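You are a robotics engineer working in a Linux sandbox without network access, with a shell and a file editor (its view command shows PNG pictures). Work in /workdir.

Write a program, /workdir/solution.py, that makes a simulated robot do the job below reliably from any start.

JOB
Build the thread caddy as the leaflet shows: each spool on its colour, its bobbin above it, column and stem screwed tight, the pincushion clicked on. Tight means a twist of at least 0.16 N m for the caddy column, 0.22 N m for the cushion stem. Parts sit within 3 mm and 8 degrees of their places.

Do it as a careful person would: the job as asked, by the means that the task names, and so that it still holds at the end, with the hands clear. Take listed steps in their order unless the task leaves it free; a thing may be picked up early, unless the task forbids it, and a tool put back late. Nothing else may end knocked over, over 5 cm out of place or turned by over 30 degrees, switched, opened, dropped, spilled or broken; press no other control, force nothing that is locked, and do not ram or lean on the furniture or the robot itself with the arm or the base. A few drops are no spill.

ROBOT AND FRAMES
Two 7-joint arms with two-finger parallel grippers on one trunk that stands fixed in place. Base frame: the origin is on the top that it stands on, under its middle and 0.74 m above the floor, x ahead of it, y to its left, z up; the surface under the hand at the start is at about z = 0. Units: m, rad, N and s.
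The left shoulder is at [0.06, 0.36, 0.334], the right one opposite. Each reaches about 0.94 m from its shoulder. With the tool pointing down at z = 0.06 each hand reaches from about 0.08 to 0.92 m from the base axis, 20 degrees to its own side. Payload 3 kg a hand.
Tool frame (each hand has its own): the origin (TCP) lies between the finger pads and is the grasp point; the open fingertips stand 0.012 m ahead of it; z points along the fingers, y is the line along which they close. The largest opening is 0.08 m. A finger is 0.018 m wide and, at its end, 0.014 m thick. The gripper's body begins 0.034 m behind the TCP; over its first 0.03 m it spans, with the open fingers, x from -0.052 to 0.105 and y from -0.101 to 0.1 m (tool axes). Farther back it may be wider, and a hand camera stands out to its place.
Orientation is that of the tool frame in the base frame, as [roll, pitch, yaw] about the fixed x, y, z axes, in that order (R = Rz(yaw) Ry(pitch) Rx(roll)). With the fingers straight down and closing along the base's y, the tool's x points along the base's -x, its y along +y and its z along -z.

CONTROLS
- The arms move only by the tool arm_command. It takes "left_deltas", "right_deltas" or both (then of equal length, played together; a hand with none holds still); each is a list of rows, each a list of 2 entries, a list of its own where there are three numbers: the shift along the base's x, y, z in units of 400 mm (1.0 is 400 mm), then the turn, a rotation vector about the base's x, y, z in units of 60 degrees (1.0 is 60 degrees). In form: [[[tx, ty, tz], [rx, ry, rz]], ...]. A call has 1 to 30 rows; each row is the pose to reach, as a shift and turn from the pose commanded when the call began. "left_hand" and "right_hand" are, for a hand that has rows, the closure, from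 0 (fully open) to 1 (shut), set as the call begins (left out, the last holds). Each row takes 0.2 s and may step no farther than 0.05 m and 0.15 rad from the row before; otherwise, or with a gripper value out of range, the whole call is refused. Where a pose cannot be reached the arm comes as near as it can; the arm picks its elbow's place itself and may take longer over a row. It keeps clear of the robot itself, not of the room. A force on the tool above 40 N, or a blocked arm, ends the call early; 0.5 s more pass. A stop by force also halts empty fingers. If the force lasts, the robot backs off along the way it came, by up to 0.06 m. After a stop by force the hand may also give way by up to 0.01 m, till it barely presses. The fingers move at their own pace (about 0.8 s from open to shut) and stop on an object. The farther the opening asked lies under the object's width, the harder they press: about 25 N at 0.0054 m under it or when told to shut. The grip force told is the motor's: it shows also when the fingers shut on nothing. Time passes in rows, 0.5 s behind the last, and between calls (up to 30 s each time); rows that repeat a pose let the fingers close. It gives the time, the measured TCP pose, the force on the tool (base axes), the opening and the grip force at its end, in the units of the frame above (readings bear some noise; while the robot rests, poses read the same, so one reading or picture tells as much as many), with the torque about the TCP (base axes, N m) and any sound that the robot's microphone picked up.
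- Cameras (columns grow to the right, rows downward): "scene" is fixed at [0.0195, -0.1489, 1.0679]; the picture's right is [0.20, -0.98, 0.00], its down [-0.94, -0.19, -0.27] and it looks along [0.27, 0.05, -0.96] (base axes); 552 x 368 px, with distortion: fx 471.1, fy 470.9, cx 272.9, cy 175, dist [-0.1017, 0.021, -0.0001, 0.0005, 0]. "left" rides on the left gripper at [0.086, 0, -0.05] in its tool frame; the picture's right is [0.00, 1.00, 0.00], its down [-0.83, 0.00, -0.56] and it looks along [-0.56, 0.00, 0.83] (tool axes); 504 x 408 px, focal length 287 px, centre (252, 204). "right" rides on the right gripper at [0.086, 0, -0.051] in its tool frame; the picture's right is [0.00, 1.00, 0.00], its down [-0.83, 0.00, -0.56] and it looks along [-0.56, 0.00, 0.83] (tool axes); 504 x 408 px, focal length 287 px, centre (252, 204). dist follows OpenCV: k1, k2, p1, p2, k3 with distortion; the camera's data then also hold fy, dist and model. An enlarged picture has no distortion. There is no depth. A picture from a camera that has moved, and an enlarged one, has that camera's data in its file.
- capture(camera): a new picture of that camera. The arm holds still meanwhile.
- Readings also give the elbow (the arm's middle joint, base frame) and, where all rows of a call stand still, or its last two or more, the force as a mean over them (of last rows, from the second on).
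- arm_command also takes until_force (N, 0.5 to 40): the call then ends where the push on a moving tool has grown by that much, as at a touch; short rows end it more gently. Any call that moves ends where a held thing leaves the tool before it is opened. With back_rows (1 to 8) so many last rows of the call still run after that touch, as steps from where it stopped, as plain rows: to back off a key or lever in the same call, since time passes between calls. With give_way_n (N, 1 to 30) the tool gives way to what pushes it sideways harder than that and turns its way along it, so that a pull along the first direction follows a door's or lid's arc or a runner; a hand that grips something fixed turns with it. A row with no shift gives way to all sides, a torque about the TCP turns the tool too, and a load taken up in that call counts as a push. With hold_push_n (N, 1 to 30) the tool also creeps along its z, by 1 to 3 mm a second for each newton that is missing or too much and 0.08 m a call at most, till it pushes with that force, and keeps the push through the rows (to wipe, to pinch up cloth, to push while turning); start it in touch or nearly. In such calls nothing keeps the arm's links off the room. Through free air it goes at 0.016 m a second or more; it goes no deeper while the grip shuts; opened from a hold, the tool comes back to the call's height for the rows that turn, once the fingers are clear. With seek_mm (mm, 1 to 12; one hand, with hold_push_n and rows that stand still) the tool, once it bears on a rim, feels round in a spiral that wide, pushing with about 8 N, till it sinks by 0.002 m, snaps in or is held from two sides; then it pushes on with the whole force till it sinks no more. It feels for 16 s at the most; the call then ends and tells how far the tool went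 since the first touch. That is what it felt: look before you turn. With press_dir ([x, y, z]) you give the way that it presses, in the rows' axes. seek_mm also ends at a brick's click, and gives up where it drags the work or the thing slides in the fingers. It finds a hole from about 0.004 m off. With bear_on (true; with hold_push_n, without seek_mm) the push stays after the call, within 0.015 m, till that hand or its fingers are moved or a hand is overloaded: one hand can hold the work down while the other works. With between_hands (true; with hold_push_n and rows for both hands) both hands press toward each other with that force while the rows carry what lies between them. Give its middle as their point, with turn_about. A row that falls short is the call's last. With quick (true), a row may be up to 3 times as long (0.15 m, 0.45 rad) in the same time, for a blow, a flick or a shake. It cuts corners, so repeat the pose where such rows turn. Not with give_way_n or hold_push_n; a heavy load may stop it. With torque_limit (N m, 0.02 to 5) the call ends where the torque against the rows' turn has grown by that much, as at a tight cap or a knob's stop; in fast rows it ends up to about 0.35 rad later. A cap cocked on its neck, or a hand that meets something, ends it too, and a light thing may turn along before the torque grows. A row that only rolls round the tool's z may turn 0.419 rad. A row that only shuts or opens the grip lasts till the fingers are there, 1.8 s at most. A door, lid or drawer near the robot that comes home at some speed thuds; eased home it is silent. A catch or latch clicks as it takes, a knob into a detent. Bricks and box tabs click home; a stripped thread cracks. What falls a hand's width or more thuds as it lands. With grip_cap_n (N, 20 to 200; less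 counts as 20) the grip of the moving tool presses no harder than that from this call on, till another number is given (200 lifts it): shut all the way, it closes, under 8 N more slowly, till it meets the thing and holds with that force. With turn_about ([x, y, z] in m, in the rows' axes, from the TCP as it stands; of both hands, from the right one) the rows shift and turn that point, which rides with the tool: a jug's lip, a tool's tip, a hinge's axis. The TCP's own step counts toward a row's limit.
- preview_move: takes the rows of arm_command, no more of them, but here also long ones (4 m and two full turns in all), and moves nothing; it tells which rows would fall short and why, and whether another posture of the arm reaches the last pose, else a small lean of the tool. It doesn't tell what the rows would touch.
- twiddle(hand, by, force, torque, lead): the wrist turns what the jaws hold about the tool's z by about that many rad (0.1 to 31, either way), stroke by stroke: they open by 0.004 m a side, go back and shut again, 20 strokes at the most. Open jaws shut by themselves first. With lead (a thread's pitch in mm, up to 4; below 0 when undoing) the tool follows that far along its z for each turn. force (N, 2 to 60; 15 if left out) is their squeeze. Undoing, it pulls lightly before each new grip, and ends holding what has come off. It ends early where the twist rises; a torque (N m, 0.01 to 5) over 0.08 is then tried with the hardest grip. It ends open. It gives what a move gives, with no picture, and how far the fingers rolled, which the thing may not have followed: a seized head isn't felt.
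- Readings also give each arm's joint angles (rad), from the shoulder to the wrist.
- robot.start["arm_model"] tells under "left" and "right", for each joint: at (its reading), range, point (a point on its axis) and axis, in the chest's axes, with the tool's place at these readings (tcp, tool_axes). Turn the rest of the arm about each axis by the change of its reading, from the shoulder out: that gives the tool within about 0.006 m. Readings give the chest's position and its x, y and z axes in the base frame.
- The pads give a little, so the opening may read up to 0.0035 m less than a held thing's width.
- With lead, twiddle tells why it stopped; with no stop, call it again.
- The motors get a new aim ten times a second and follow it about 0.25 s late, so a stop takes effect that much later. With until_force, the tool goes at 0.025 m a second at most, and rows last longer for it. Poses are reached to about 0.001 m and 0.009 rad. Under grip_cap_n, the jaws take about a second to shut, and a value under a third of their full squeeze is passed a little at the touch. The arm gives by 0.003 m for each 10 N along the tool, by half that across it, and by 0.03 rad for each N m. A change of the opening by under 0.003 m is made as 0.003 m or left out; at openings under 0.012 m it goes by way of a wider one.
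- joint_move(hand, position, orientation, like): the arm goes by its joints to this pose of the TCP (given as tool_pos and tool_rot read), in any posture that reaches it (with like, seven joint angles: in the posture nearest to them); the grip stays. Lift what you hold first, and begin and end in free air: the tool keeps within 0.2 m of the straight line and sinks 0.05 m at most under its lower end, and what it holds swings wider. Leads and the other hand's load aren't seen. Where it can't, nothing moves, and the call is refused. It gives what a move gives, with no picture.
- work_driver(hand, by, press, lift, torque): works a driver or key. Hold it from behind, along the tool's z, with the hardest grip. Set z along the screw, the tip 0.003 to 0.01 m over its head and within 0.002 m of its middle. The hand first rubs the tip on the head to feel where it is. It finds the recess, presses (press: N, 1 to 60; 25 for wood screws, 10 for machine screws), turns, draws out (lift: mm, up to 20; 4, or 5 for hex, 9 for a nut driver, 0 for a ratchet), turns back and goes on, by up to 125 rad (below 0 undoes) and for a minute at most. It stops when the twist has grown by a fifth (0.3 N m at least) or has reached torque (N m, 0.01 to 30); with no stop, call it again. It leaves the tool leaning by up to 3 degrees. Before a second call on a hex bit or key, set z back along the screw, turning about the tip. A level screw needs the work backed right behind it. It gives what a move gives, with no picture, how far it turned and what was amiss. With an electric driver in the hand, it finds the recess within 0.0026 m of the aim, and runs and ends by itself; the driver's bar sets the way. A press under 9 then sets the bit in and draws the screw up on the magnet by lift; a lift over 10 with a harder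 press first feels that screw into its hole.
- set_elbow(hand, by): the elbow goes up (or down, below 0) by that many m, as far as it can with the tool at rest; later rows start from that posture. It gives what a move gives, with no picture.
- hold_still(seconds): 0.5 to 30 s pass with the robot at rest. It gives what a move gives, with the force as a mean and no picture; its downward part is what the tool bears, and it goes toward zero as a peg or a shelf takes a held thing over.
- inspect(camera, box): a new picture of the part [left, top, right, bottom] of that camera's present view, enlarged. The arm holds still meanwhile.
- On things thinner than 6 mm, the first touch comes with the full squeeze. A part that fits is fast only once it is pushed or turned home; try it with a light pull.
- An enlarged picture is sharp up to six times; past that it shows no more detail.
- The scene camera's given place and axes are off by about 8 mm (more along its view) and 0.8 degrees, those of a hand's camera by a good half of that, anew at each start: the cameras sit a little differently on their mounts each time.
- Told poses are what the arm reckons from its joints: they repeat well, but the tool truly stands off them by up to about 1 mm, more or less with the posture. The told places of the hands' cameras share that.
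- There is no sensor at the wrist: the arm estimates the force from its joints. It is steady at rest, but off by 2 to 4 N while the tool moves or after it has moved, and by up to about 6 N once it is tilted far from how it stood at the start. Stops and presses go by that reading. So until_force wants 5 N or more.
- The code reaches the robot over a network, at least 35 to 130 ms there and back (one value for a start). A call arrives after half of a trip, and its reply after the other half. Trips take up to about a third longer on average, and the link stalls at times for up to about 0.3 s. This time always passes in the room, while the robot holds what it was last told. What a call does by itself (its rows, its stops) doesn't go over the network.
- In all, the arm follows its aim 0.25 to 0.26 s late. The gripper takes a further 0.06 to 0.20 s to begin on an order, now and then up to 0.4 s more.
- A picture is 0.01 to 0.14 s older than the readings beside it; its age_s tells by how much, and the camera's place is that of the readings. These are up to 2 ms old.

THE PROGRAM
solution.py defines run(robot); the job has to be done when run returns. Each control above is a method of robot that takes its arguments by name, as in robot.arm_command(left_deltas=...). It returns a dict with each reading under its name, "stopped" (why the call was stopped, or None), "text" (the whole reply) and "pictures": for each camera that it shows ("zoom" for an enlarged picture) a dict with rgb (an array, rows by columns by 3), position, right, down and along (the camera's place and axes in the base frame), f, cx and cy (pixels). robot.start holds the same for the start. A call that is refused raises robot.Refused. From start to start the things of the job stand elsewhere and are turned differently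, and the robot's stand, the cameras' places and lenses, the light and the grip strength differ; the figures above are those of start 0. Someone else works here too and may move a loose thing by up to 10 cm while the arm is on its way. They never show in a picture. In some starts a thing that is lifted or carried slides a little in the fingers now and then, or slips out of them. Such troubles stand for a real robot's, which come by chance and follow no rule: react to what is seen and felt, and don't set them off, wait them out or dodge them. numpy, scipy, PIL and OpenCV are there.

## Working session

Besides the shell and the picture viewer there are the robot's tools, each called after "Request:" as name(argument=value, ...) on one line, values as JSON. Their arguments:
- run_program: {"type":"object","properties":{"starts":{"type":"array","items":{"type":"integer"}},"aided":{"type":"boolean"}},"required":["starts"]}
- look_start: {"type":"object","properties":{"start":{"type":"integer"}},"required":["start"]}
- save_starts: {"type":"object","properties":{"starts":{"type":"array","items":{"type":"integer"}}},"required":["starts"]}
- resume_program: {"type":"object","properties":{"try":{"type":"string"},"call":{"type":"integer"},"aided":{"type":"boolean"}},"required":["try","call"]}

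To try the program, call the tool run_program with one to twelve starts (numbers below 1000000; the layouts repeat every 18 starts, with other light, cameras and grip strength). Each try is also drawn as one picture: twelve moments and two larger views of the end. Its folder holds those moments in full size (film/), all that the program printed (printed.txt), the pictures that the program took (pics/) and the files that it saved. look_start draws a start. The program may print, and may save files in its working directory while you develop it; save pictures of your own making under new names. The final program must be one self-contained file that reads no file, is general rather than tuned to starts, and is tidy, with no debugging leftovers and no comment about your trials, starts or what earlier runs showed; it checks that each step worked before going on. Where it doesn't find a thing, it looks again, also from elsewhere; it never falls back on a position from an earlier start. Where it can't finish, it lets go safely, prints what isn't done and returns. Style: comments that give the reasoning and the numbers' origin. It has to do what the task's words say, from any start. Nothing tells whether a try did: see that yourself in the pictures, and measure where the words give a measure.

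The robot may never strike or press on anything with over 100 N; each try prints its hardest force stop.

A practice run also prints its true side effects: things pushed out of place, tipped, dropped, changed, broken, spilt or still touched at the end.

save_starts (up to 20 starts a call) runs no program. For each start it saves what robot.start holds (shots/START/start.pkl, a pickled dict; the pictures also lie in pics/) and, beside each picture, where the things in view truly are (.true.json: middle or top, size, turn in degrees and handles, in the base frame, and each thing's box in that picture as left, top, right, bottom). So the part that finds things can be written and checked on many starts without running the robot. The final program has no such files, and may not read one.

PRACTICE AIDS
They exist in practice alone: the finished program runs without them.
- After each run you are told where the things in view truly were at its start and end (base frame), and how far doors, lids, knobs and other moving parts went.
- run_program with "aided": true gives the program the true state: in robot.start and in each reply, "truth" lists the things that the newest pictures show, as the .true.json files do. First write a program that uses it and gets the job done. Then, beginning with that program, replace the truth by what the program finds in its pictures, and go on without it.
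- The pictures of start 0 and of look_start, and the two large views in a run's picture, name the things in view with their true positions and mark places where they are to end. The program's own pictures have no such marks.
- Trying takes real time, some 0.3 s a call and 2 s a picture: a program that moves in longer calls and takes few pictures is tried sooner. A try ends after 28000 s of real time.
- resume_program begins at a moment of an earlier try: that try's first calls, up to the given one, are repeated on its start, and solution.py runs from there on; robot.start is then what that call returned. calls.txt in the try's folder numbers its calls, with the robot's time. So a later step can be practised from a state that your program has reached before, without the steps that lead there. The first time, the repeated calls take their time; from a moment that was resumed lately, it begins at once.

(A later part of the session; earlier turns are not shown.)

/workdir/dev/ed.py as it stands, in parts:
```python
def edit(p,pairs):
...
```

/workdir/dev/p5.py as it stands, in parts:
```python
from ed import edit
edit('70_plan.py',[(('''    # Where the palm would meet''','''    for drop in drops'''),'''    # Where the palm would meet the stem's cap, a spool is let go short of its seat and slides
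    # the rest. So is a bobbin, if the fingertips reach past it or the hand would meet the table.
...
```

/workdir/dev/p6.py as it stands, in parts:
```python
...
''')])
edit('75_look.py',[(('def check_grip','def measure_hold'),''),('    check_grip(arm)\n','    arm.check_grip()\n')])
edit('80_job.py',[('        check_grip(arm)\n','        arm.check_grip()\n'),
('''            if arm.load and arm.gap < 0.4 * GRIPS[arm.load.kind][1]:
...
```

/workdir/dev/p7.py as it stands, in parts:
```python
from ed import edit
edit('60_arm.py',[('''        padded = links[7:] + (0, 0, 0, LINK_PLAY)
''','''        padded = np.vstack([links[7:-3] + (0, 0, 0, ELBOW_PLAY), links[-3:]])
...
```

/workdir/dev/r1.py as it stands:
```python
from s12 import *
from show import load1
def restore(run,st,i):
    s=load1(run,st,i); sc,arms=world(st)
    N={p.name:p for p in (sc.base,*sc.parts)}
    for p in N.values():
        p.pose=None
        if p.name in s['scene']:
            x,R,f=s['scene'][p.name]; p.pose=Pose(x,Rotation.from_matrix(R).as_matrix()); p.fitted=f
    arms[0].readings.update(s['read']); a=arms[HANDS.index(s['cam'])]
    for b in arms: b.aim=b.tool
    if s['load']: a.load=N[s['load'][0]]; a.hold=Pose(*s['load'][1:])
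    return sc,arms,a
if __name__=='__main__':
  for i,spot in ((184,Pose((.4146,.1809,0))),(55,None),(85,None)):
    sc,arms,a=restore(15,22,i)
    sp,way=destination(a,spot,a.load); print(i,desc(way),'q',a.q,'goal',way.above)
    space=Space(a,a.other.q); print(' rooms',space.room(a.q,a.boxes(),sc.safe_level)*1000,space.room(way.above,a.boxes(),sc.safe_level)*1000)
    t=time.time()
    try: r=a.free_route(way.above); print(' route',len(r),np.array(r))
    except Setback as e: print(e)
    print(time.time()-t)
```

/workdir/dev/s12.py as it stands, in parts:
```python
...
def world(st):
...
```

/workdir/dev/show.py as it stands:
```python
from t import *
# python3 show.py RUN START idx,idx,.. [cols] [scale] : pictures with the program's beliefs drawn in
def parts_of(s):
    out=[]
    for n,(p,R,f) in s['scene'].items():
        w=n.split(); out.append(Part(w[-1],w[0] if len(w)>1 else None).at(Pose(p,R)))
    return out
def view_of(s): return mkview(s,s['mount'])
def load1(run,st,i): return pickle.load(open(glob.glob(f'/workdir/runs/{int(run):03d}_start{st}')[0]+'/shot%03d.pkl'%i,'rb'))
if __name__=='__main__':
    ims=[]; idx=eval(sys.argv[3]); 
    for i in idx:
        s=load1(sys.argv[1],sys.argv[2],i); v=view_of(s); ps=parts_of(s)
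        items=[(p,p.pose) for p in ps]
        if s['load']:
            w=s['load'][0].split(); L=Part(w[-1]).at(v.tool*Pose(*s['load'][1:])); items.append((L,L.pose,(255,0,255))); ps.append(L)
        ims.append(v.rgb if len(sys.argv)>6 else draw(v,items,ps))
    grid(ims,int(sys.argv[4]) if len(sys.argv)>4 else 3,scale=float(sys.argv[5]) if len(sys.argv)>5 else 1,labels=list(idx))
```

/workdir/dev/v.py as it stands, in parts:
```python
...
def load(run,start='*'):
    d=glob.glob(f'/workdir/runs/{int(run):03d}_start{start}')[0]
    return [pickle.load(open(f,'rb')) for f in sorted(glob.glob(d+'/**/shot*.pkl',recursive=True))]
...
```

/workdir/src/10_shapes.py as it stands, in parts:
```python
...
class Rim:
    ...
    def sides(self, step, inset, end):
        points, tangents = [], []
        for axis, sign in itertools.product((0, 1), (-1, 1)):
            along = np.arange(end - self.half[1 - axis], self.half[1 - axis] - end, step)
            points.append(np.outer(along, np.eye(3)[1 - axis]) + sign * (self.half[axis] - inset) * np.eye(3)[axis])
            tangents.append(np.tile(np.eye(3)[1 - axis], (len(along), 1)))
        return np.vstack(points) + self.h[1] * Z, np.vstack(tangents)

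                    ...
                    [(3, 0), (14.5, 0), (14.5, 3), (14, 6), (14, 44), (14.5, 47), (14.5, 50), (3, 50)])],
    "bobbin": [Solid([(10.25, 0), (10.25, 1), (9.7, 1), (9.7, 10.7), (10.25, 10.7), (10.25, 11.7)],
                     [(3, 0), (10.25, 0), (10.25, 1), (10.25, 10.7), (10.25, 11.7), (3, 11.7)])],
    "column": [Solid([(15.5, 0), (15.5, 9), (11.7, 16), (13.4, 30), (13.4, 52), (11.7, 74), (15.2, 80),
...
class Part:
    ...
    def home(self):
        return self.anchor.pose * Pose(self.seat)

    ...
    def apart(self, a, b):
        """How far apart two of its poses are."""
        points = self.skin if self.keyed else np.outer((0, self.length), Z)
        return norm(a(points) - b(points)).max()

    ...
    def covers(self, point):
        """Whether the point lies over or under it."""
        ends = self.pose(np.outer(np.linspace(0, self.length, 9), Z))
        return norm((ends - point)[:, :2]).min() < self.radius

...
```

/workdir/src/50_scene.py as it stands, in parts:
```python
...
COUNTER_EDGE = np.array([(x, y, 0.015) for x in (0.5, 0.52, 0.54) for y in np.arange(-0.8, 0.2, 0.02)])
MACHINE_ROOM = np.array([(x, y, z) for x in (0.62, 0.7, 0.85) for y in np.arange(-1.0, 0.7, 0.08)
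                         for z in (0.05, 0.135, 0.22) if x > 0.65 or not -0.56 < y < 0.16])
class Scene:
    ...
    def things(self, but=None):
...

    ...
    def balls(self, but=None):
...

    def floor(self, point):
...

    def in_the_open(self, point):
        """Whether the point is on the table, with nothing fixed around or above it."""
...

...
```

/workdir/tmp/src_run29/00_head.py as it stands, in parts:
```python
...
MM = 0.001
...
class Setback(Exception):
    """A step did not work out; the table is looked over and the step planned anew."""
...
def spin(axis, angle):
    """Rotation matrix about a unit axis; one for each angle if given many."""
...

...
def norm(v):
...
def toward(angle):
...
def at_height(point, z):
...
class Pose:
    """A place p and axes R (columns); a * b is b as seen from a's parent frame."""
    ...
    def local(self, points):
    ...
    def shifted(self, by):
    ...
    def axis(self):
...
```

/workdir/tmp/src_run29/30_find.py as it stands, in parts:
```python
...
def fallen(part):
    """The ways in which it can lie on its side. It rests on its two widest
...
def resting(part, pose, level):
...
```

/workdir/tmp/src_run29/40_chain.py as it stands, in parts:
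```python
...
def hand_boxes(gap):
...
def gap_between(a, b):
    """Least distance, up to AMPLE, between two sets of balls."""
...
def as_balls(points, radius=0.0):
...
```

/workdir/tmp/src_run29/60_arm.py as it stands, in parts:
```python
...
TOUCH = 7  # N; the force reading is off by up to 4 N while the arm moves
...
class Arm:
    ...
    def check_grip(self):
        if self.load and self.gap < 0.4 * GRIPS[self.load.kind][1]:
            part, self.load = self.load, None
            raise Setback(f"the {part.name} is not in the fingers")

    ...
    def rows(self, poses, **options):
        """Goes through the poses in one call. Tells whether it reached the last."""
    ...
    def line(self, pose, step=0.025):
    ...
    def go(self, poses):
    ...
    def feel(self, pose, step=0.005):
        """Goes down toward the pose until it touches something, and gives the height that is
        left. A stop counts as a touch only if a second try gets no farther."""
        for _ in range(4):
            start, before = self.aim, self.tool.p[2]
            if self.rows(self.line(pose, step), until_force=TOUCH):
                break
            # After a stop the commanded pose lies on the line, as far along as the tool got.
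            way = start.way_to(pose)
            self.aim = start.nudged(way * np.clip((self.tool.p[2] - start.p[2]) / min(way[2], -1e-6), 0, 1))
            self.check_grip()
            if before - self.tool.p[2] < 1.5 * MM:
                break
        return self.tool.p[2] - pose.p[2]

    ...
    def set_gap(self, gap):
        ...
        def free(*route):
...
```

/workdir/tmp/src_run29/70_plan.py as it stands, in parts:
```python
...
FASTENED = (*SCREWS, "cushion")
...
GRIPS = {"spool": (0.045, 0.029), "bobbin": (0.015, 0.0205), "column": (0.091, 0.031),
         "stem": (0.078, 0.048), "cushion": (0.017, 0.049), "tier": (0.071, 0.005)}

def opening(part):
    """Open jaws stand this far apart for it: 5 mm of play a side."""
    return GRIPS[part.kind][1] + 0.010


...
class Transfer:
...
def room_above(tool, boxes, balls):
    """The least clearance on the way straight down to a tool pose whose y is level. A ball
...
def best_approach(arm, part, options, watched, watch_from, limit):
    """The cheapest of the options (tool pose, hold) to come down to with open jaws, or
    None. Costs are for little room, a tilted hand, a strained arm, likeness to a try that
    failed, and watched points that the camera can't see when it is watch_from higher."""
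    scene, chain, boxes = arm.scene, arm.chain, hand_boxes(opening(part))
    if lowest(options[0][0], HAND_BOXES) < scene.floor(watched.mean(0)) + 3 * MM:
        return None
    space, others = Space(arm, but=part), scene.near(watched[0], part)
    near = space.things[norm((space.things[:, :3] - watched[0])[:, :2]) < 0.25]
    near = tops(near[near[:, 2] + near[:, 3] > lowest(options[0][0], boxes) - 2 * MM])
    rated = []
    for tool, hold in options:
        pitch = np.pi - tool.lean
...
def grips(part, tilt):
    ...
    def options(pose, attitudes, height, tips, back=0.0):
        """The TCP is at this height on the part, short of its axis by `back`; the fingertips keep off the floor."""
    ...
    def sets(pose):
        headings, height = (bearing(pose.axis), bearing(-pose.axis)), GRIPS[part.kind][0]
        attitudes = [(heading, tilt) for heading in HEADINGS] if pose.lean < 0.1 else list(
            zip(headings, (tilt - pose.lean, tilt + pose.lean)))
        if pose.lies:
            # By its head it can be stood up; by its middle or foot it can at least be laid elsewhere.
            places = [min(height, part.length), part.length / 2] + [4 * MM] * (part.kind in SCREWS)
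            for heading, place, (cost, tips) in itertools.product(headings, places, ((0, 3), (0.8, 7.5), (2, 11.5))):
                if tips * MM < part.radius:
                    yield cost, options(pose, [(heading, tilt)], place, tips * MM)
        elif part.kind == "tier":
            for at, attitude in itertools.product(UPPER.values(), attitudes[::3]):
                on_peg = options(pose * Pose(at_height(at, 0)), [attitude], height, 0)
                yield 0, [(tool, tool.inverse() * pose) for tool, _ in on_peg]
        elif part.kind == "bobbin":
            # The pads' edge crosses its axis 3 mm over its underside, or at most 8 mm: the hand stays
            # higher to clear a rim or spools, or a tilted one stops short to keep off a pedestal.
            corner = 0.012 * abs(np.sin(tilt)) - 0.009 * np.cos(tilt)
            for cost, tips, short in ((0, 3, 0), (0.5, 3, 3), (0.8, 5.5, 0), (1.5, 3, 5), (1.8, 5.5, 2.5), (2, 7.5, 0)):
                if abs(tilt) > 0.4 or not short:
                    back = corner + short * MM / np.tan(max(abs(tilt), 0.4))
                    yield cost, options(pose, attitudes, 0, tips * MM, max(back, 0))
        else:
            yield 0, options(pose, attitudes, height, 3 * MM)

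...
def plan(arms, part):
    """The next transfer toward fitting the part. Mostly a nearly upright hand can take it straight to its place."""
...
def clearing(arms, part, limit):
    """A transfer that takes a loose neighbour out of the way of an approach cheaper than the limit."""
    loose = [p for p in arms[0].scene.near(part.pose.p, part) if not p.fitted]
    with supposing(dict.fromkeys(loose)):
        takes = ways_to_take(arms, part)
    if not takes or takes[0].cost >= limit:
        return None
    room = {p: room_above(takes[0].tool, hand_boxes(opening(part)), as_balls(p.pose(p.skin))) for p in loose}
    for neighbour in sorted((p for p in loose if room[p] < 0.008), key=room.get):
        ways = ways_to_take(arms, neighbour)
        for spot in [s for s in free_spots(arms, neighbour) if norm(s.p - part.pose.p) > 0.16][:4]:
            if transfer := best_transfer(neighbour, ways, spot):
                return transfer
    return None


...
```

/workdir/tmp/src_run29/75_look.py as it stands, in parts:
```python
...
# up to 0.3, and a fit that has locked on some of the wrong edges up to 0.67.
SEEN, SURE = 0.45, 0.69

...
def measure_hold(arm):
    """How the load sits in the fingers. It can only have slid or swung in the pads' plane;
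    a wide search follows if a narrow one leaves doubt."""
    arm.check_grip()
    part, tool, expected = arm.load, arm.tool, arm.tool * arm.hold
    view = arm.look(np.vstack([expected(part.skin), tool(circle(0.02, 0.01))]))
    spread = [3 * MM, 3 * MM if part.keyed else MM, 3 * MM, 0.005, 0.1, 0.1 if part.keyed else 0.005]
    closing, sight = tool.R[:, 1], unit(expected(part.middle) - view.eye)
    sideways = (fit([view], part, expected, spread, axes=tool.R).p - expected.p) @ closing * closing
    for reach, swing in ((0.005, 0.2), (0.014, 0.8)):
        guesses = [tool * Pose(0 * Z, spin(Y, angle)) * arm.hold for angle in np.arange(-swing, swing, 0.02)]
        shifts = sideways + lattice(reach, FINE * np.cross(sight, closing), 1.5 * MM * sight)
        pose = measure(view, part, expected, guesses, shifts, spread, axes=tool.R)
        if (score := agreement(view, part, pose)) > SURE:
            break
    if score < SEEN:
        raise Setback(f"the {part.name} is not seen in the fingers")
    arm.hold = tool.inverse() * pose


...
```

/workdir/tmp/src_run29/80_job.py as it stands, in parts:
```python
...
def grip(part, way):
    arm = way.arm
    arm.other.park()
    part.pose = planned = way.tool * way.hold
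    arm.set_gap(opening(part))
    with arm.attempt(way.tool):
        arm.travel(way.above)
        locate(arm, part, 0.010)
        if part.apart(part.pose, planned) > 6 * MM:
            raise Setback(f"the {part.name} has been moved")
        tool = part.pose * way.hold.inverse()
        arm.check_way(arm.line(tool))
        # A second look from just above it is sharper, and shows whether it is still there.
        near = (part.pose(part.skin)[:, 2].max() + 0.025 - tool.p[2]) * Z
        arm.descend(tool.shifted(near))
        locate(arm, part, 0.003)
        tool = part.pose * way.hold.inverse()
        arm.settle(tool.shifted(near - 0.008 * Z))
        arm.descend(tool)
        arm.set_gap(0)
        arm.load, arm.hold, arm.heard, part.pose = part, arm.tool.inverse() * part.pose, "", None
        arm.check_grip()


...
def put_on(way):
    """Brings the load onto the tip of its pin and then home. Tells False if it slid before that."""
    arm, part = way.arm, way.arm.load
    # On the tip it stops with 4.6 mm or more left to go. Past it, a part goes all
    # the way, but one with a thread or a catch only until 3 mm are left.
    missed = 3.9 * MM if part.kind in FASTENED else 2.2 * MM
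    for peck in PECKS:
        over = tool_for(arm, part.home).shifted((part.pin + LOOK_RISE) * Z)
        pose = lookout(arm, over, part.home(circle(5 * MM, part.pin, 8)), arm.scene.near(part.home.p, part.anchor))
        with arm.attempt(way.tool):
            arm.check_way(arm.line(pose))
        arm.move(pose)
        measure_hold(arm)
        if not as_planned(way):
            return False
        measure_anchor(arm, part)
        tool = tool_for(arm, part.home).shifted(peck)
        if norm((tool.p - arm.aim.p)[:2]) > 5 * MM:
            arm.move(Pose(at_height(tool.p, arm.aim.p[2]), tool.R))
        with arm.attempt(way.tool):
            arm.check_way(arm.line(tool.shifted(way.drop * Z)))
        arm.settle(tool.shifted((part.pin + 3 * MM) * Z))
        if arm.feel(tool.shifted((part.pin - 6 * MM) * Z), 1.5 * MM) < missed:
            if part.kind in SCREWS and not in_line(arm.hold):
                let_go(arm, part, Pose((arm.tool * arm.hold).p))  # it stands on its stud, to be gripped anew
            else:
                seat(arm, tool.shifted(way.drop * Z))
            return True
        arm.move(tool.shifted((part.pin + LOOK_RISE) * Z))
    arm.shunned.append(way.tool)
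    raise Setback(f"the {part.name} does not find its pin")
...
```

View /workdir/tmp/a.png

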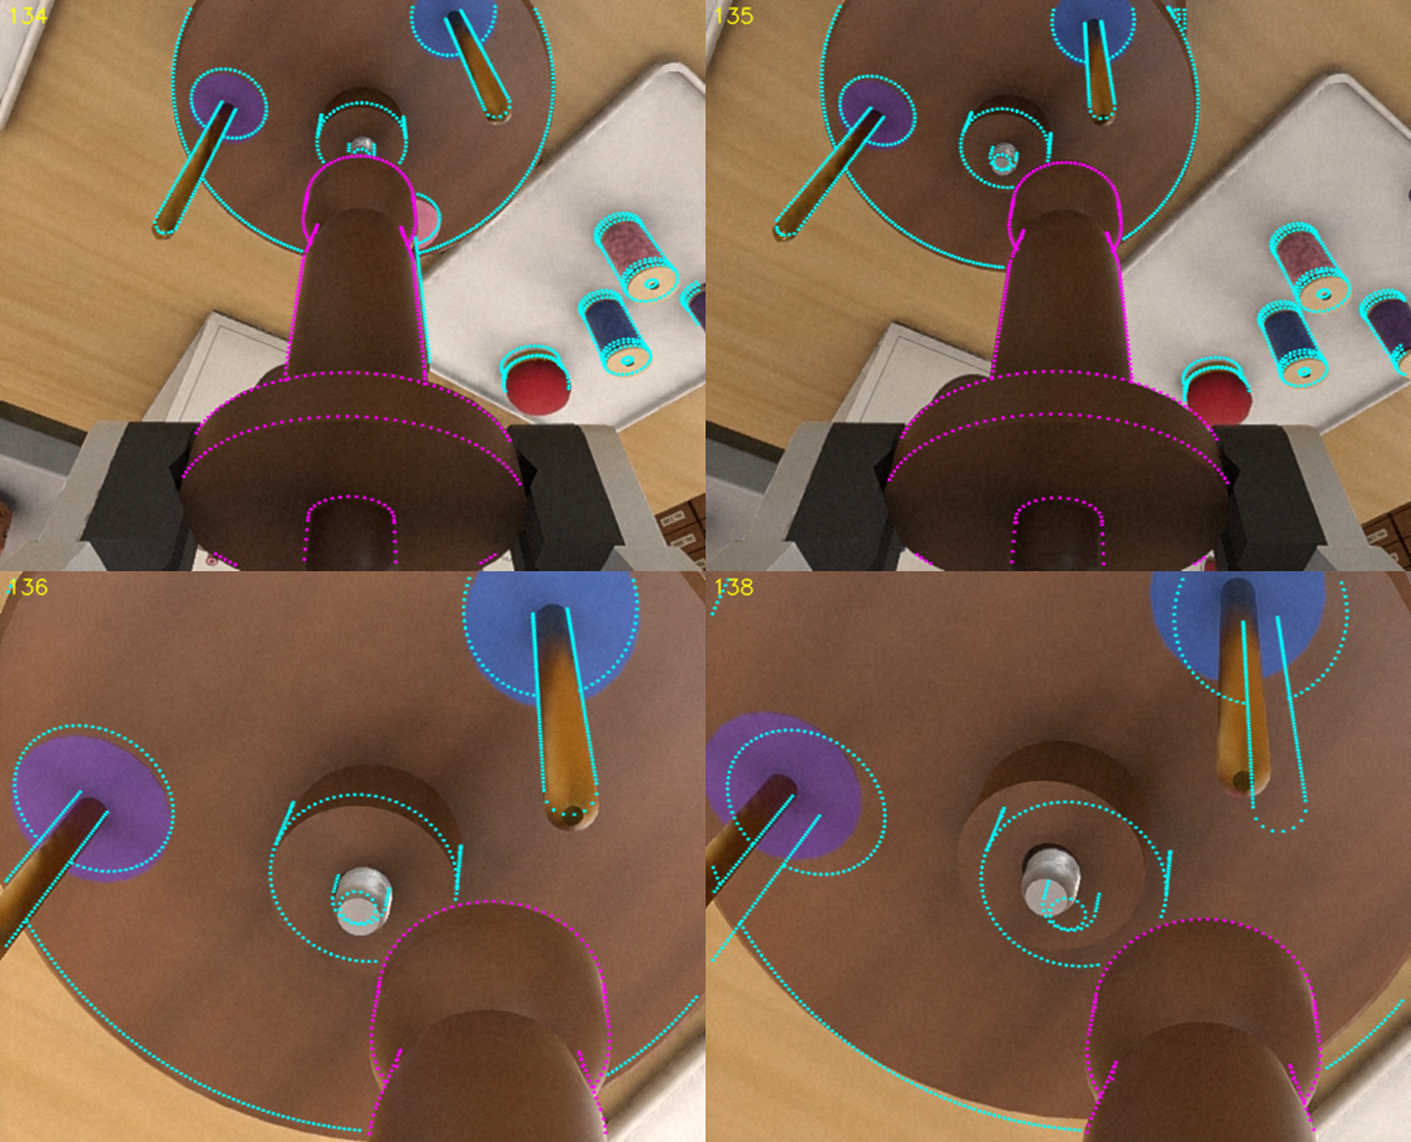

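```bash
cd /workdir/dev; cat > e31.py <<'E'
from ed import *
edit('10_shapes.py',[('''(10.25, 1), (9.7, 1), (9.7, 10.7), (10.25, 10.7), (10.25, 11.7)],
                     [(3, 0), (10.25, 0), (10.25, 1), (10.25, 10.7)''','''(10.25, 1), (9.55, 1), (9.55, 10.7), (10.25, 10.7), (10.25, 11.7)],
                     [(3, 0), (10.25, 0), (10.25, 1), (9.55, 1), (10.25, 10.7)''')])
edit('80_job.py',[('''    # On the tip it stops with 4.6 mm or more left to go. Past it, a part goes all
    # the way, but one with a thread or a catch only until 3 mm are left.
    missed = 3.9 * MM if part.kind in FASTENED else 2.2 * MM
''','''    # It is tried this far past the tip, and has missed if it doesn't get half of its free way. That way
    # is only 3 mm for the stem and 4 to 5 mm for column and cushion: then a thread or the catch stops them.
    depth = 6 * MM if part.kind in FASTENED else 8 * MM
    missed = 4.5 * MM if part.kind == "stem" else 3.9 * MM
'''),("(part.pin - 6 * MM) * Z","(part.pin - depth) * Z")])
edit('60_arm.py',[('''            if self.rows(self.line(pose, step), until_force=TOUCH):
                break
''','''            self.rows(self.line(pose, step), until_force=TOUCH)
            if not self.readings["stopped"]:
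                self.aim = pose  # also if the arm gives under a last, light touch
                break
''')])
edit('75_look.py',[('''SEEN, SURE = 0.45, 0.69''','''CHANCE, SEEN, SURE = 0.3, 0.45, 0.69'''),
('''    if score < SEEN:
        raise Setback(f"the {part.name} is not seen in the fingers")''','''    # Dark wood over dark wood shows few edges, but those are enough to tell that it sits as before.
    if score < (CHANCE if part.apart(pose, expected) < 2.5 * MM else SEEN):
        raise Setback(f"the {part.name} is not seen in the fingers")''')])
E
python e31.py; cat ../src/30_find.py | sed -n 1,125p; sed -i 's/for run,st in .*/for run,st in [(27,s) for s in (36,38,40,42,43,45,46,53)]+[(29,s) for s in (55,57,59,62,65,68,70,66,67,69,63,58)]:/' f8.py; (OMP_NUM_THREADS=1 timeout 1500 python f2.py 29 > ../tmp/f2.txt 2>&1 &) ; OMP_NUM_THREADS=1 timeout 570 python f8.py
```

```text
# ---------------------------------------------------------------- finding things

def search(view, part, rests):
    """Hints (score, pose) where the part may rest in one of these attitudes, the best
    first. The picture is laid flat on the level of the part's top outline, where that
    outline has the same shape everywhere, and is correlated with it."""
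    level = rests[0](part.middle if rests[0].lies else part.face * Z)[2]
    height = view.eye[2] - level
    size = max(0.5 * MM, 0.9 * height / view.f, part.radius / 45)
    corners = view.on_level(CORNERS[:4, 1:] * view.size, level)[:, :2]
    low = np.maximum(corners.min(0), view.eye[:2] - 1.4 * height)
    shape = ((np.minimum(corners.max(0), view.eye[:2] + 1.4 * height) - low) / size).astype(int)
    if shape.min() < 8:
        return []
    lens = np.array([[view.f, 0, view.centre[0]], [0, view.f, view.centre[1]], [0, 0, 1]])
    warp = lens @ view.camera.R.T @ np.c_[size * X, size * Y, np.r_[low, level] - view.eye]
    smooth = cv2.GaussianBlur(view.log, (0, 0), max(0.1, 0.5 * size * view.f / height - 0.4))
    flat = cv2.warpPerspective(smooth, warp, tuple(shape), flags=cv2.INTER_LINEAR | cv2.WARP_INVERSE_MAP,
                               borderValue=(np.nan,) * 3)
    field, scores = np.nan_to_num(edge_field(flat)), []
    for rest in rests:
        points, tangents = part.edges(rest, 10 * Z, size / 2)
        on_level = np.abs(rest(points)[:, 2] - level) < 3.5 * MM
        points, tangents = rest(points[on_level])[:, :2], unit((tangents[on_level] @ rest.R.T)[:, :2])
        n = int(np.abs(points).max() / size) + 2
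        cell = np.round(points / size).astype(int) + n
        stencil = np.zeros((2 * n + 1, 2 * n + 1, 2), np.float32)
        np.add.at(stencil, (cell[:, 1], cell[:, 0]), -doubled(tangents) / len(points))
        scores.append(cv2.matchTemplate(np.pad(field, ((n, n), (n, n), (0, 0))), stencil, cv2.TM_CCORR))
    best, which = np.max(scores, 0), np.argmax(scores, 0)
    apart = np.ones((int(part.radius / size) | 1,) * 2)
    peaks = np.argwhere((best == cv2.dilate(best, apart)) & (best > 0.2))
    if rests[0].lies:
        # Rims and the wood's grain have straight sides too, but no body between them that is unlike both neighbours.
        across = np.array([np.cross(Z, rest.axis)[:2] for rest in rests])
        beside = 1.9 * part.radius / size * across[which[tuple(peaks.T)]]
        body, *sides = sample(cv2.blur(np.nan_to_num(flat), (5, 5)), [peaks[:, ::-1] + k * beside for k in (0, -1, 1)])
        peaks = peaks[norm(sides - body).min(0) > 0.35]
    peaks = peaks[np.argsort(-best[tuple(peaks.T)])[:60]]
    return [(best[i, j], rests[which[i, j]].shifted(np.r_[low + size * np.array([j, i]), 0])) for i, j in peaks]


def support(views, part, pose, others):
    """The agreement of the better half of the views that show enough of the part."""
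    scores = np.array([agreement(v, part, pose, others) for v in views])
    scores = np.sort(scores[scores != 0])[::-1]
    return scores[:len(scores) // 2 + 1].mean() if len(scores) else 0.0


def confirm(views, part, pose, others):
    """Refines a rough pose in all the views that show it; gives its support and the pose."""
    showing = [v for v in views if v.shows(pose(part.middle)[None])[0]]
    near = [o for o in others if norm(o.pose.p - pose.p) < 0.2]
    pose = fit(showing, part, pose, [4 * MM, 4 * MM, 2 * MM, 0, 0, 0.15], near, window=3 * MM)
    return support(showing, part, pose, near), pose


def find(views, part, rests, others, count=1, possible=lambda point: True):
    """The best borne-out poses (support, pose) of things of this shape, at possible places clear of the others."""
    def hints(view):
        for score, pose in search(view, part, rests):
            middle = pose(part.middle)
            if possible(middle) and not any(o.covers(middle) for o in others):
                if not pose.lies or view.shows(middle[None], others)[0]:
                    yield score, pose

    clusters, likeliest = [], [hint for view in views for hint in itertools.islice(hints(view), 2 * count + 4)]
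    for score, pose in sorted(likeliest, key=lambda hint: -hint[0]):
        near = [c for c in clusters if norm(c[1](part.middle) - pose(part.middle)) < part.radius / 2]
        if near:
            near[0][0] += score
        else:
            clusters.append([score, pose])
    found = []
    for _, pose in sorted(clusters, key=lambda c: -c[0])[:count + 5]:
        found.append(confirm(views, part, pose, others))
    found.sort(key=lambda f: -f[0])
    middles = [pose(part.middle) for _, pose in found]
    return [f for i, f in enumerate(found) if all(norm(middles[i] - m) > part.radius for m in middles[:i])][:count]


def upright(yaws=(0,), z=0.002):
    return [Pose(z * Z, spin(Z, yaw)) for yaw in yaws]


def standing(part):
    return upright(np.radians(np.arange(0, 120, 8)) if part.keyed else (0,))


def fallen(part):
    """The ways in which it can lie on its side. It rests on its two widest
    rings, so the stem's cap lifts its axis by 8 degrees."""
    if part.kind in ("tier", "cushion"):
        return []
    slope, yaws = (0.14 if part.kind == "stem" else 0.0), np.radians(np.arange(0, 180 if part.colour else 360, 10))
    poses = [Pose(0 * Z, spin(Z, yaw) @ spin(Y, np.pi / 2 - slope)) for yaw in yaws]
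    return [resting(part, pose.shifted(-pose(part.middle)), 0.002) for pose in poses]


def resting(part, pose, level):
    return pose.shifted((level - pose(part.skin)[:, 2].min()) * Z)


def tint(views, points, normals, others=()):
    """The median colour at points of a surface, from the views that face them
    well enough, scaled so that brightness drops out."""
    rgb = [np.zeros((0, 3))]
    for view in views:
        facing = points[dot(unit(view.eye - points), normals) > 0.3]
        rgb.append(view.colours(facing[view.shows(facing, others)]))
    rgb = np.vstack(rgb)
    return np.median(rgb / (rgb.max(1, keepdims=True) + 1), 0) if len(rgb) else np.full(3, np.nan)


def thread_tint(views, part, pose, others):
    """A bobbin's ends have its colour; a spool shows it only on its side."""
    if part.kind == "bobbin":
        points = np.vstack([circle(6.7 * MM, h) for h in (0, part.length)])
        normals = np.repeat([-Z, Z], len(points) // 2, 0)
    else:
        points = np.vstack([circle(14 * MM, h * MM) for h in (16, 22, 28, 34)])
        normals = unit(points * [1, 1, 0])
    return tint(views, pose(points), normals @ pose.R.T, others)


36 base 2.8 trays 2 missing [] max diff 0.5 16s
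38 base 5.1 trays 2 missing [] max diff 0.2 16s
40 base 6.0 trays 2 missing [] max diff 0.4 15s
42 base 5.2 trays 2 missing [] max diff 0.2 15s
43 base 1.5 trays 2 missing [] max diff 0.2 15s
45 base 7.8 trays 2 missing ['column'] max diff 0.3 16s
46 base 4.5 trays 2 missing [] max diff 0.3 16s
53 base 5.8 trays 2 missing [] max diff 0.2 16s
55 base 2.3 trays 2 missing [] max diff 0.2 16s
57 base 3.6 trays 2 missing [] max diff 0.4 16s
59 base 3.1 trays 2 missing [] max diff 0.1 16s
62 base 4.4 trays 2 missing [] max diff 0.3 16s
65 base 2.9 trays 2 missing [] max diff 0.6 16s
68 base 2.5 trays 2 missing [] max diff 0.3 16s
70 base 5.2 trays 2 missing [] max diff 0.6 16s
66 base 6.1 trays 2 missing [] max diff 0.3 16s
67 base 3.6 trays 2 missing [] max diff 0.3 16s
69 base 2.6 trays 2 missing [] max diff 0.5 16s
63 base 7.1 trays 2 missing [] max diff 0.2 17s
58 base 5.0 trays 2 missing [] max diff 0.5 16s
```

```bash
cd /workdir/dev; cat ../tmp/f2.txt | cut -c1-220; cat > g8.py <<'E'
# Monte Carlo of drops: the part falls over somewhere on its way and rolls until it meets something
from r1 import *
def case(seed):
    rng=np.random.default_rng(seed); st=int(rng.choice([55,57,59,62,65,68,70,66,67,69,63,58,36,38,40,42,43,45,46,53]))
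    sc,arms=world(st); ks=[i for i,p in enumerate(sc.parts) if p.kind not in('tier','cushion')]; k=rng.choice(ks)
    for p in sc.parts[:k]: p.pose=p.home; p.fitted=True
    part=sc.parts[k]; p0=part.pose.p; B=np.vstack([sc.balls(part),sc.pedestals])
    def put(p,yaw):
        rest=Pose(0*Z,spin(Z,yaw))*fallen(part)[0]; rest=rest.shifted(at_height(p,0)-at_height(rest(part.middle),0))
        pose=resting(part,rest,sc.floor(p))
        near=B[norm((B[:,:3]-p)[:,:2])<.1+B[:,3]]
        ok=sc.in_the_open(p) and gap_between(as_balls(pose(part.skin)),near)>.002 and not any(o.covers(e) for o in sc.things(part) for e in pose(np.outer([0,part.length/2,part.length],Z)))
        return pose if ok else None
    while True:
        f=0 if rng.random()<.6 else rng.random(); p=p0+f*(part.home.p-p0)+rng.normal(size=3)*(.025+.03*(f>0)); yaw=rng.uniform(0,6.3)
        if pose:=put(p,yaw): break
    if part.kind!='stem':
      for d in np.arange(0,rng.exponential(.07),.002):
        if not (nxt:=put(p+d*toward(yaw+np.pi/2),yaw)): break
        pose=nxt
    part.pose=pose
    return st,sc,arms,part
if __name__=='__main__':
  for seed in range(int(sys.argv[1]),int(sys.argv[2])):
    st,sc,arms,part=case(seed); t=time.process_time(); line=f'{seed} st{st} {part.name} {sc.table.local(part.pose(part.middle))[:2]}'
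    for k in range(7):
        T=plan(arms,part)
        if T is None: line+=' FAIL'; break
        line+=' | %.1f'%T.cost+('h' if T.spot is None else 'c' if T.part is not part else 'b' if T.spot.lies else 's')
        if T.spot is None: break
        T.part.pose=T.spot
    else: line+=' FAIL loop'
    print(line,'%.0fs'%(time.process_time()-t),flush=True)
E
(OMP_NUM_THREADS=1 timeout 5000 python g8.py 0 150 > ../tmp/g8a.txt 2>&1 &); (OMP_NUM_THREADS=1 timeout 5000 python g8.py 150 300 > ../tmp/g8b.txt 2>&1 &); sleep 570; cat ../tmp/g8a.txt ../tmp/g8b.txt
```

```text
never found 25 15 3
never found 25 15 4
never found 25 15 5
never found 25 15 7
never found 25 15 8
never found 25 15 9
never found 25 15 10
never found 25 15 11
never found 25 18 0
never found 25 18 2
never found 25 18 3
never found 25 18 4
never found 25 18 5
never found 25 20 2
never found 25 20 3
never found 25 20 4
never found 25 20 5
never found 25 27 0
never found 25 27 1
never found 25 27 2
never found 25 27 3
never found 25 27 4
never found 25 27 5
never found 25 27 6
never found 25 27 7
never found 25 31 3
never found 25 31 4
never found 25 31 5
never found 25 31 6
never found 25 31 7
never found 25 31 8
never found 25 31 10
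never found 25 31 12
29 55 32 green spool lean 106 [0.34 0.25] | L8 L29 L412 L7 8s
29 55 92 yellow bobbin lean 0 [ 0.18 -0.28] | S1 L699 L333 L323 L620 S671 S142 6s
29 58 210 cushion lean 0 [0.33 0.59] | S1 S192 S695 S51 1s
29 59 31 green spool lean 0 [0.42 0.29] | S0 L506 L619 L127 L410 8s
29 59 133 purple spool lean 90 [ 0.67 -0.02] | L3 L475 7s
29 59 144 purple spool lean 90 [ 0.67 -0.02] | L2 L476 7s
29 62 33 green spool lean 0 [0.39 0.31] | S2 L32 L77 L99 L143 7s
29 65 33 stem lean 82 [ 0.37 -0.04] | L0 L161 11s
29 66 128 pink bobbin lean 0 [0.26 0.31] | S1 S83 L465 L203 6s
29 67 93 tier lean 0 [ 0.38 -0.27] | S1 6s
0 st45 stem [ 0.06 -0.21] | 2.5h 5s
1 st69 orange bobbin [-0.   -0.24] | 1.2b | 4.7s | 0.8h 12s
2 st43 orange spool [0.15 0.17] | 2.6b | 3.0h 12s
3 st43 teal spool [ 0.07 -0.21] | 1.5b | 2.5s | 1.4h 18s
4 st40 purple bobbin [0.02 0.15] FAIL 5s
5 st38 blue spool [0.03 0.18] | 4.7h 5s
6 st67 orange bobbin [-0.12 -0.25] FAIL 5s
7 st46 stem [ 0.13 -0.24] | 2.5h 4s
8 st40 red spool [ 0.03 -0.2 ] | 0.4c | 8.5s | 1.9h 19s
9 st67 pink bobbin [-0.    0.32] | 5.0s | 1.7h 5s
10 st42 blue bobbin [-0.07 -0.31] | 1.8b | 4.6s | 1.5h 12s
11 st59 green spool [0.09 0.18] | 3.5b | 3.2h 10s
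12 st36 orange spool [0.13 0.13] | 1.6b | 2.8s | 2.3h 13s
13 st45 pink bobbin [0.02 0.16] | 5.3h 3s
14 st62 blue spool [0.03 0.16] | 4.2h 5s
15 st46 pink spool [-0.04  0.17] | 2.0c | 1.4c | 4.6c | 4.8s | 1.7h 29s
16 st63 red bobbin [-0.01  0.3 ] | 4.0b | 4.9s | 0.8h 6s
17 st40 pink bobbin [-0.06  0.25] FAIL 4s
18 st45 green bobbin [ 0.01 -0.11] | 2.5b | 5.2h 10s
19 st58 green bobbin [-0.04 -0.27] | 2.0c | 0.9b | 4.7s | 0.8h 18s
20 st45 red spool [ 0.03 -0.18] | 5.0s | 1.8h 6s
21 st70 blue spool [0.07 0.07] FAIL 6s
22 st42 teal bobbin [-0.07  0.37] | 6.8b | 5.3h 7s
23 st55 pink spool [-0.14  0.21] FAIL 7s
24 st66 red spool [ 0.03 -0.18] | 5.2b | 3.8h 10s
25 st63 green spool [0.07 0.16] | 3.3b | 3.6h 7s
26 st45 yellow bobbin [-0.09 -0.48] | 3.2b | 5.2h 8s
27 st55 pink spool [0.03 0.19] | 2.4b | 3.2h 11s
28 st38 pink bobbin [-0.01  0.12] FAIL 4s
29 st46 column [-0.11  0.01] | 4.5b | 2.7h 6s
30 st59 orange spool [0.12 0.19] | 1.9b | 3.3h 11s
31 st63 purple bobbin [-0.03  0.16] FAIL 4s
32 st45 green spool [0.07 0.23] | 2.8b | 3.6h 6s
33 st45 green bobbin [-0.07 -0.19] | 3.2b | 5.2h 9s
34 st57 column [0.13 0.32] | 3.8c | 3.4b | 3.4h 7s
35 st59 teal bobbin [-0.07  0.31] | 0.8c | 5.7b | 5.4h 11s
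36 st66 yellow spool [0.06 0.29] | 0.5c | 0.8c | 4.5h 19s
37 st62 pink spool [-0.   0.2] | 4.5b | 3.1h 9s
38 st65 yellow bobbin [-0.2  -0.18] FAIL 3s
39 st53 orange bobbin [-0.01 -0.25] | 5.2s | 0.8h 7s
40 st58 purple spool [0.04 0.29] | 3.3h 4s
41 st38 blue bobbin [ 0.01 -0.37] | 1.2b | 4.7s | 1.5h 16s
42 st57 purple spool [0.02 0.37] | 4.4b | 3.0h 9s
43 st63 stem [ 0.12 -0.2 ] | 4.8h 5s
44 st38 green spool [0.08 0.21] | 4.5h 3s
45 st46 red bobbin [-0.05  0.27] | 6.6b | 4.9s | 0.8h 10s
46 st63 purple bobbin [-0.06  0.22] | 5.5h 6s
47 st57 purple spool [0.02 0.35] | 3.6h 4s
48 st59 teal bobbin [-0.02  0.37] | 8.3b | 5.0s | 0.8h 10s
49 st55 teal bobbin [-0.04  0.37] | 6.4b | 5.3h 7s
50 st42 blue spool [0.02 0.19] | 2.4b | 4.2h 15s
51 st66 purple bobbin [-0.07  0.2 ] | 3.7b | 5.4h 5s
52 st53 stem [ 0.13 -0.18] | 2.2h 4s
53 st42 column [0.16 0.31] | 5.5b | 2.6h 6s
54 st70 orange spool [0.16 0.2 ] | 6.1b | 3.1h 9s
55 st53 blue spool [0.07 0.17] | 4.4h 8s
56 st66 purple spool [-0.02  0.3 ] | 4.2h 2s
57 st57 pink spool [-0.    0.21] | 3.5b | 3.1h 9s
58 st63 red spool [-0.03 -0.19] | 5.2b | 3.4s | 1.8h 10s
59 st42 red bobbin [-0.04  0.14] FAIL 4s
60 st62 red spool [ 0.01 -0.2 ] | 3.7s | 1.8h 4s
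61 st67 teal bobbin [0.01 0.36] | 0.5c | 3.1b | 5.3h 12s
62 st67 red bobbin [-0.19 -0.03] FAIL 3s
63 st69 red bobbin [-0.14  0.27] | 5.6b | 4.7s | 0.8h 10s
64 st63 purple bobbin [-0.04  0.12] FAIL 4s
65 st62 column [0.15 0.33] | 3.9b | 2.6h 7s
66 st46 purple bobbin [-0.05  0.08] FAIL 4s
67 st42 green bobbin [-0.03 -0.3 ] | 1.0b | 5.2h 10s
150 st63 column [0.13 0.03] | 2.2b | 2.6h 6s
151 st40 yellow bobbin [-0.26 -0.34] FAIL 2s
152 st38 yellow spool [0.09 0.34] | 4.2h 4s
153 st38 purple bobbin [-0.02  0.22] | 5.4h 5s
154 st70 red bobbin [-0.14  0.18] | 6.2b | 4.9s | 0.8h 8s
155 st59 red spool [ 0.02 -0.25] | 4.4s | 1.7h 6s
156 st53 green spool [ 0.12 -0.01] | 1.0b | 2.9h 10s
157 st55 orange spool [ 0.05 -0.11] | 5.8b | 4.1h 6s
158 st67 blue bobbin [-0.01 -0.2 ] | 2.2b | 5.2s | 1.6h 10s
159 st45 blue spool [0.06 0.24] | 5.1h 9s
160 st57 orange bobbin [-0.04 -0.27] | 1.0b | 5.5h 10s
161 st53 yellow bobbin [-0.   -0.43] FAIL 2s
162 st63 teal spool [ 0.08 -0.22] | 0.4c | 2.0b | 2.8h 23s
163 st67 blue spool [0.08 0.26] | 3.8h 6s
164 st58 teal spool [ 0.12 -0.22] | 0.4c | 0.4c | 3.2s | 1.1h 32s
165 st58 yellow bobbin [-0.26 -0.36] FAIL 2s
166 st46 pink spool [0.06 0.2 ] | 3.5b | 3.3h 16s
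167 st42 green spool [0.09 0.05] FAIL 5s
168 st66 orange spool [0.12 0.16] | 1.0b | 4.4h 13s
169 st46 yellow bobbin [ 0.05 -0.2 ] | 0.4c | 0.4c | 5.5h 25s
170 st42 blue spool [-0.12  0.1 ] FAIL 7s
171 st42 teal spool [ 0.11 -0.19] | 0.4c | 3.5b | 3.2h 18s
172 st70 yellow spool [0.05 0.3 ] | 0.5c | 1.3c | 1.8b | 3.3h 21s
173 st43 teal spool [ 0.07 -0.12] | 2.9b | 2.5s | 1.4h 18s
174 st66 purple bobbin [ 0.02 -0.09] FAIL 4s
175 st40 red bobbin [-0.02  0.13] FAIL 4s
176 st65 purple bobbin [-0.07  0.21] | 3.4b | 5.4h 8s
177 st38 yellow bobbin [-0.19 -0.36] FAIL 5s
178 st58 purple spool [0.03 0.3 ] | 4.0b | 3.1h 12s
179 st53 purple bobbin [-0.01 -0.12] | 4.7b | 5.3h 9s
180 st65 red bobbin [-0.13 -0.02] FAIL 3s
181 st38 blue spool [0.04 0.15] | 4.3h 4s
182 st42 green spool [0.07 0.19] | 3.4b | 2.9h 10s
183 st53 blue bobbin [ 0.03 -0.11] | 3.2b | 4.7s | 1.5h 14s
184 st66 column [0.11 0.35] | 2.6b | 3.1h 6s
185 st68 yellow spool [0.08 0.34] | 3.3h 4s
186 st55 orange bobbin [-0.05 -0.25] | 4.0b | 4.8s | 0.8h 8s
187 st58 orange spool [0.14 0.15] | 2.5b | 2.9h 12s
188 st67 teal spool [ 0.02 -0.2 ] | 3.7b | 3.8h 9s
189 st66 yellow bobbin [-0.11 -0.3 ] | 2.5b | 5.4h 8s
190 st70 orange bobbin [-0.02 -0.15] | 1.4b | 4.6s | 0.8h 10s
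191 st59 blue bobbin [ 0.04 -0.28] | 4.7s | 1.6h 7s
192 st43 stem [ 0.1  -0.16] | 3.4h 5s
193 st36 orange bobbin [ 0.03 -0.27] | 0.8c | 8.3s | 2.3h 16s
194 st46 pink bobbin [-0.04  0.26] | 3.2b | 5.2h 11s
195 st68 column [0.11 0.31] | 0.7c | 3.5c | 0.7b | 2.5h 13s
196 st68 pink bobbin [-0.01  0.28] | 5.5h 4s
197 st46 purple bobbin [0.   0.18] | 5.2h 3s
198 st67 blue spool [-0.04  0.24] | 4.5h 8s
199 st67 pink spool [0.   0.18] | 7.4b | 3.4h 7s
200 st55 stem [ 0.14 -0.12] | 1.7b | 2.5h 8s
201 st68 blue bobbin [-0.05 -0.32] | 4.8s | 1.5h 9s
202 st62 teal bobbin [-0.07  0.32] | 0.6c | 1.0c | 2.9b | 5.1h 15s
203 st70 blue spool [0.13 0.35] | 3.6s | 1.7h 6s
204 st40 orange bobbin [-0.05 -0.21] | 5.1s | 0.8h 7s
205 st63 purple bobbin [-0.05  0.25] | 4.6b | 5.3s | 1.6h 7s
206 st63 pink bobbin [-0.03  0.33] | 4.8b | 5.3s | 1.5h 7s
207 st59 orange spool [0.14 0.16] | 2.4b | 3.3h 10s
208 st45 blue bobbin [ 0.08 -0.21] | 4.8s | 1.6h 6s
```

```bash
cd /workdir/dev
cat > e32.py <<'E'
from ed import *
edit('70_plan.py',[('''def opening(part):
    """Open jaws stand this far apart for it: 5 mm of play a side."""
    return GRIPS[part.kind][1] + 0.010
''','''def thickness(part, hold):
    """How far it keeps the pads apart, held by its two ends or else by its sides."""
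    return part.length if abs(hold.axis[1]) > 0.7 else GRIPS[part.kind][1]


def opening(part, hold):
    """Open jaws stand this far apart for it: 5 mm of play a side."""
    return thickness(part, hold) + 0.010
'''),
("arm.chain, hand_boxes(opening(part))","arm.chain, hand_boxes(opening(part, options[0][1]))"),
('''    room = {p: room_above(takes[0].tool, hand_boxes(opening(part)), as_balls(p.pose(p.skin))) for p in loose}
''','''    boxes = hand_boxes(opening(part, takes[0].hold))
    room = {p: room_above(takes[0].tool, boxes, as_balls(p.pose(p.skin))) for p in loose}
'''),
('''                    yield cost, options(pose, [(heading, tilt)], place, tips * MM)
''','''                    yield cost, options(pose, [(heading, tilt)], place, tips * MM)
                    # A spool or bobbin that has rolled up against something still has its ends free.
                    if part.colour and place == part.length / 2 and abs(pose.axis[2]) < 0.1:
                        yield cost + 2, options(pose, [(heading + np.pi / 2, tilt)], place, tips * MM)
''')])
edit('60_arm.py',[("0.4 * GRIPS[self.load.kind][1]","0.4 * thickness(self.load, self.hold)")])
edit('80_job.py',[('''    arm.set_gap(opening(part))
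    with''','''    arm.set_gap(opening(part, way.hold))
    with'''),('''    arm.set_gap(opening(part))
    arm.load''','''    arm.set_gap(opening(part, arm.hold))
    arm.load''')])
E
sleep 400; pkill -f g8.py; python e32.py; grep -n "opening(" ../src/* trace.py; cat ../tmp/g8a.txt ../tmp/g8b.txt > ../tmp/g8_old.txt; wc -l ../tmp/g8_old.txt; grep FAIL ../tmp/g8_old.txt
```

```text
../src/70_plan.py:27:def opening(part, hold):
../src/70_plan.py:93:    scene, chain, boxes = arm.scene, arm.chain, hand_boxes(opening(part, options[0][1]))
../src/70_plan.py:298:    boxes = hand_boxes(opening(part, takes[0].hold))
../src/80_job.py:16:    arm.set_gap(opening(part, way.hold))
../src/80_job.py:37:    arm.set_gap(opening(part, arm.hold))
225 ../tmp/g8_old.txt
4 st40 purple bobbin [0.02 0.15] FAIL 5s
6 st67 orange bobbin [-0.12 -0.25] FAIL 5s
17 st40 pink bobbin [-0.06  0.25] FAIL 4s
21 st70 blue spool [0.07 0.07] FAIL 6s
23 st55 pink spool [-0.14  0.21] FAIL 7s
28 st38 pink bobbin [-0.01  0.12] FAIL 4s
31 st63 purple bobbin [-0.03  0.16] FAIL 4s
38 st65 yellow bobbin [-0.2  -0.18] FAIL 3s
59 st42 red bobbin [-0.04  0.14] FAIL 4s
62 st67 red bobbin [-0.19 -0.03] FAIL 3s
64 st63 purple bobbin [-0.04  0.12] FAIL 4s
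66 st46 purple bobbin [-0.05  0.08] FAIL 4s
75 st38 yellow spool [0.17 0.34] FAIL 4s
82 st40 blue bobbin [-0.13 -0.25] FAIL 3s
109 st58 orange bobbin [-0.16  0.03] FAIL 4s
151 st40 yellow bobbin [-0.26 -0.34] FAIL 2s
161 st53 yellow bobbin [-0.   -0.43] FAIL 2s
165 st58 yellow bobbin [-0.26 -0.36] FAIL 2s
167 st42 green spool [0.09 0.05] FAIL 5s
170 st42 blue spool [-0.12  0.1 ] FAIL 7s
174 st66 purple bobbin [ 0.02 -0.09] FAIL 4s
175 st40 red bobbin [-0.02  0.13] FAIL 4s
177 st38 yellow bobbin [-0.19 -0.36] FAIL 5s
180 st65 red bobbin [-0.13 -0.02] FAIL 3s
210 st68 pink spool [0.09 0.13] FAIL 5s
221 st66 yellow bobbin [-0.14 -0.3 ] FAIL 5s
222 st67 teal bobbin [-0.08  0.05] FAIL 3s
235 st38 yellow bobbin [-0.17 -0.34] FAIL 5s
238 st38 green bobbin [ 0.11 -0.08] FAIL 3s
247 st70 purple spool [-0.03  0.09] FAIL 5s
251 st57 orange bobbin [-0.12 -0.18] FAIL 3s
254 st68 yellow bobbin [-0.24 -0.34] FAIL 4s
```

```bash
cd /workdir/dev; sed -i 's/for seed in range(int(sys.argv\[1\]),int(sys.argv\[2\])):/for seed in map(int,sys.argv[1:]):/; s/line+=. | %.1f.%T.cost+/line+=" | "+"E"*int(abs(T.take.hold.axis[1])>.7)+"%.1f"%T.cost+/' g8.py; S=$(grep FAIL ../tmp/g8_old.txt | cut -d' ' -f1); echo $S | OMP_NUM_THREADS=1 timeout 570 xargs -n 6 -P 2 python g8.py | sort -n
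```

```text
4 st40 purple bobbin [0.02 0.15] | E4.6b | 5.2h 12s
6 st67 orange bobbin [-0.12 -0.25] | E5.3b | 4.8s | 1.0h 9s
17 st40 pink bobbin [-0.06  0.25] | E4.8b | 5.3h 11s
21 st70 blue spool [0.07 0.07] | E5.4b | 4.2h 16s
23 st55 pink spool [-0.14  0.21] | E4.6b | 3.0h 10s
28 st38 pink bobbin [-0.01  0.12] FAIL 6s
31 st63 purple bobbin [-0.03  0.16] | E8.3b | 5.3s | 1.6h 9s
38 st65 yellow bobbin [-0.2  -0.18] FAIL 3s
59 st42 red bobbin [-0.04  0.14] FAIL 5s
62 st67 red bobbin [-0.19 -0.03] FAIL 4s
64 st63 purple bobbin [-0.04  0.12] FAIL 5s
66 st46 purple bobbin [-0.05  0.08] FAIL 5s
75 st38 yellow spool [0.17 0.34] | E5.3b | 3.6h 10s
82 st40 blue bobbin [-0.13 -0.25] | E3.2b | 4.9s | 2.2h 24s
109 st58 orange bobbin [-0.16  0.03] FAIL 6s
151 st40 yellow bobbin [-0.26 -0.34] FAIL 3s
161 st53 yellow bobbin [-0.   -0.43] | E3.6b | 5.2h 8s
165 st58 yellow bobbin [-0.26 -0.36] FAIL 3s
167 st42 green spool [0.09 0.05] | E5.3b | 2.9h 13s
170 st42 blue spool [-0.12  0.1 ] FAIL 9s
174 st66 purple bobbin [ 0.02 -0.09] FAIL 5s
175 st40 red bobbin [-0.02  0.13] FAIL 5s
177 st38 yellow bobbin [-0.19 -0.36] FAIL 6s
180 st65 red bobbin [-0.13 -0.02] FAIL 4s
210 st68 pink spool [0.09 0.13] | E4.4b | 3.1h 15s
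221 st66 yellow bobbin [-0.14 -0.3 ] | E3.3b | 5.1s | 0.9h 8s
222 st67 teal bobbin [-0.08  0.05] FAIL 4s
235 st38 yellow bobbin [-0.17 -0.34] FAIL 6s
238 st38 green bobbin [ 0.11 -0.08] | E7.6b | 5.2h 8s
247 st70 purple spool [-0.03  0.09] | 1.7c | E5.3b | 3.0h 25s
251 st57 orange bobbin [-0.12 -0.18] | E3.2b | 5.1s | 0.8h 8s
254 st68 yellow bobbin [-0.24 -0.34] FAIL 6s
```

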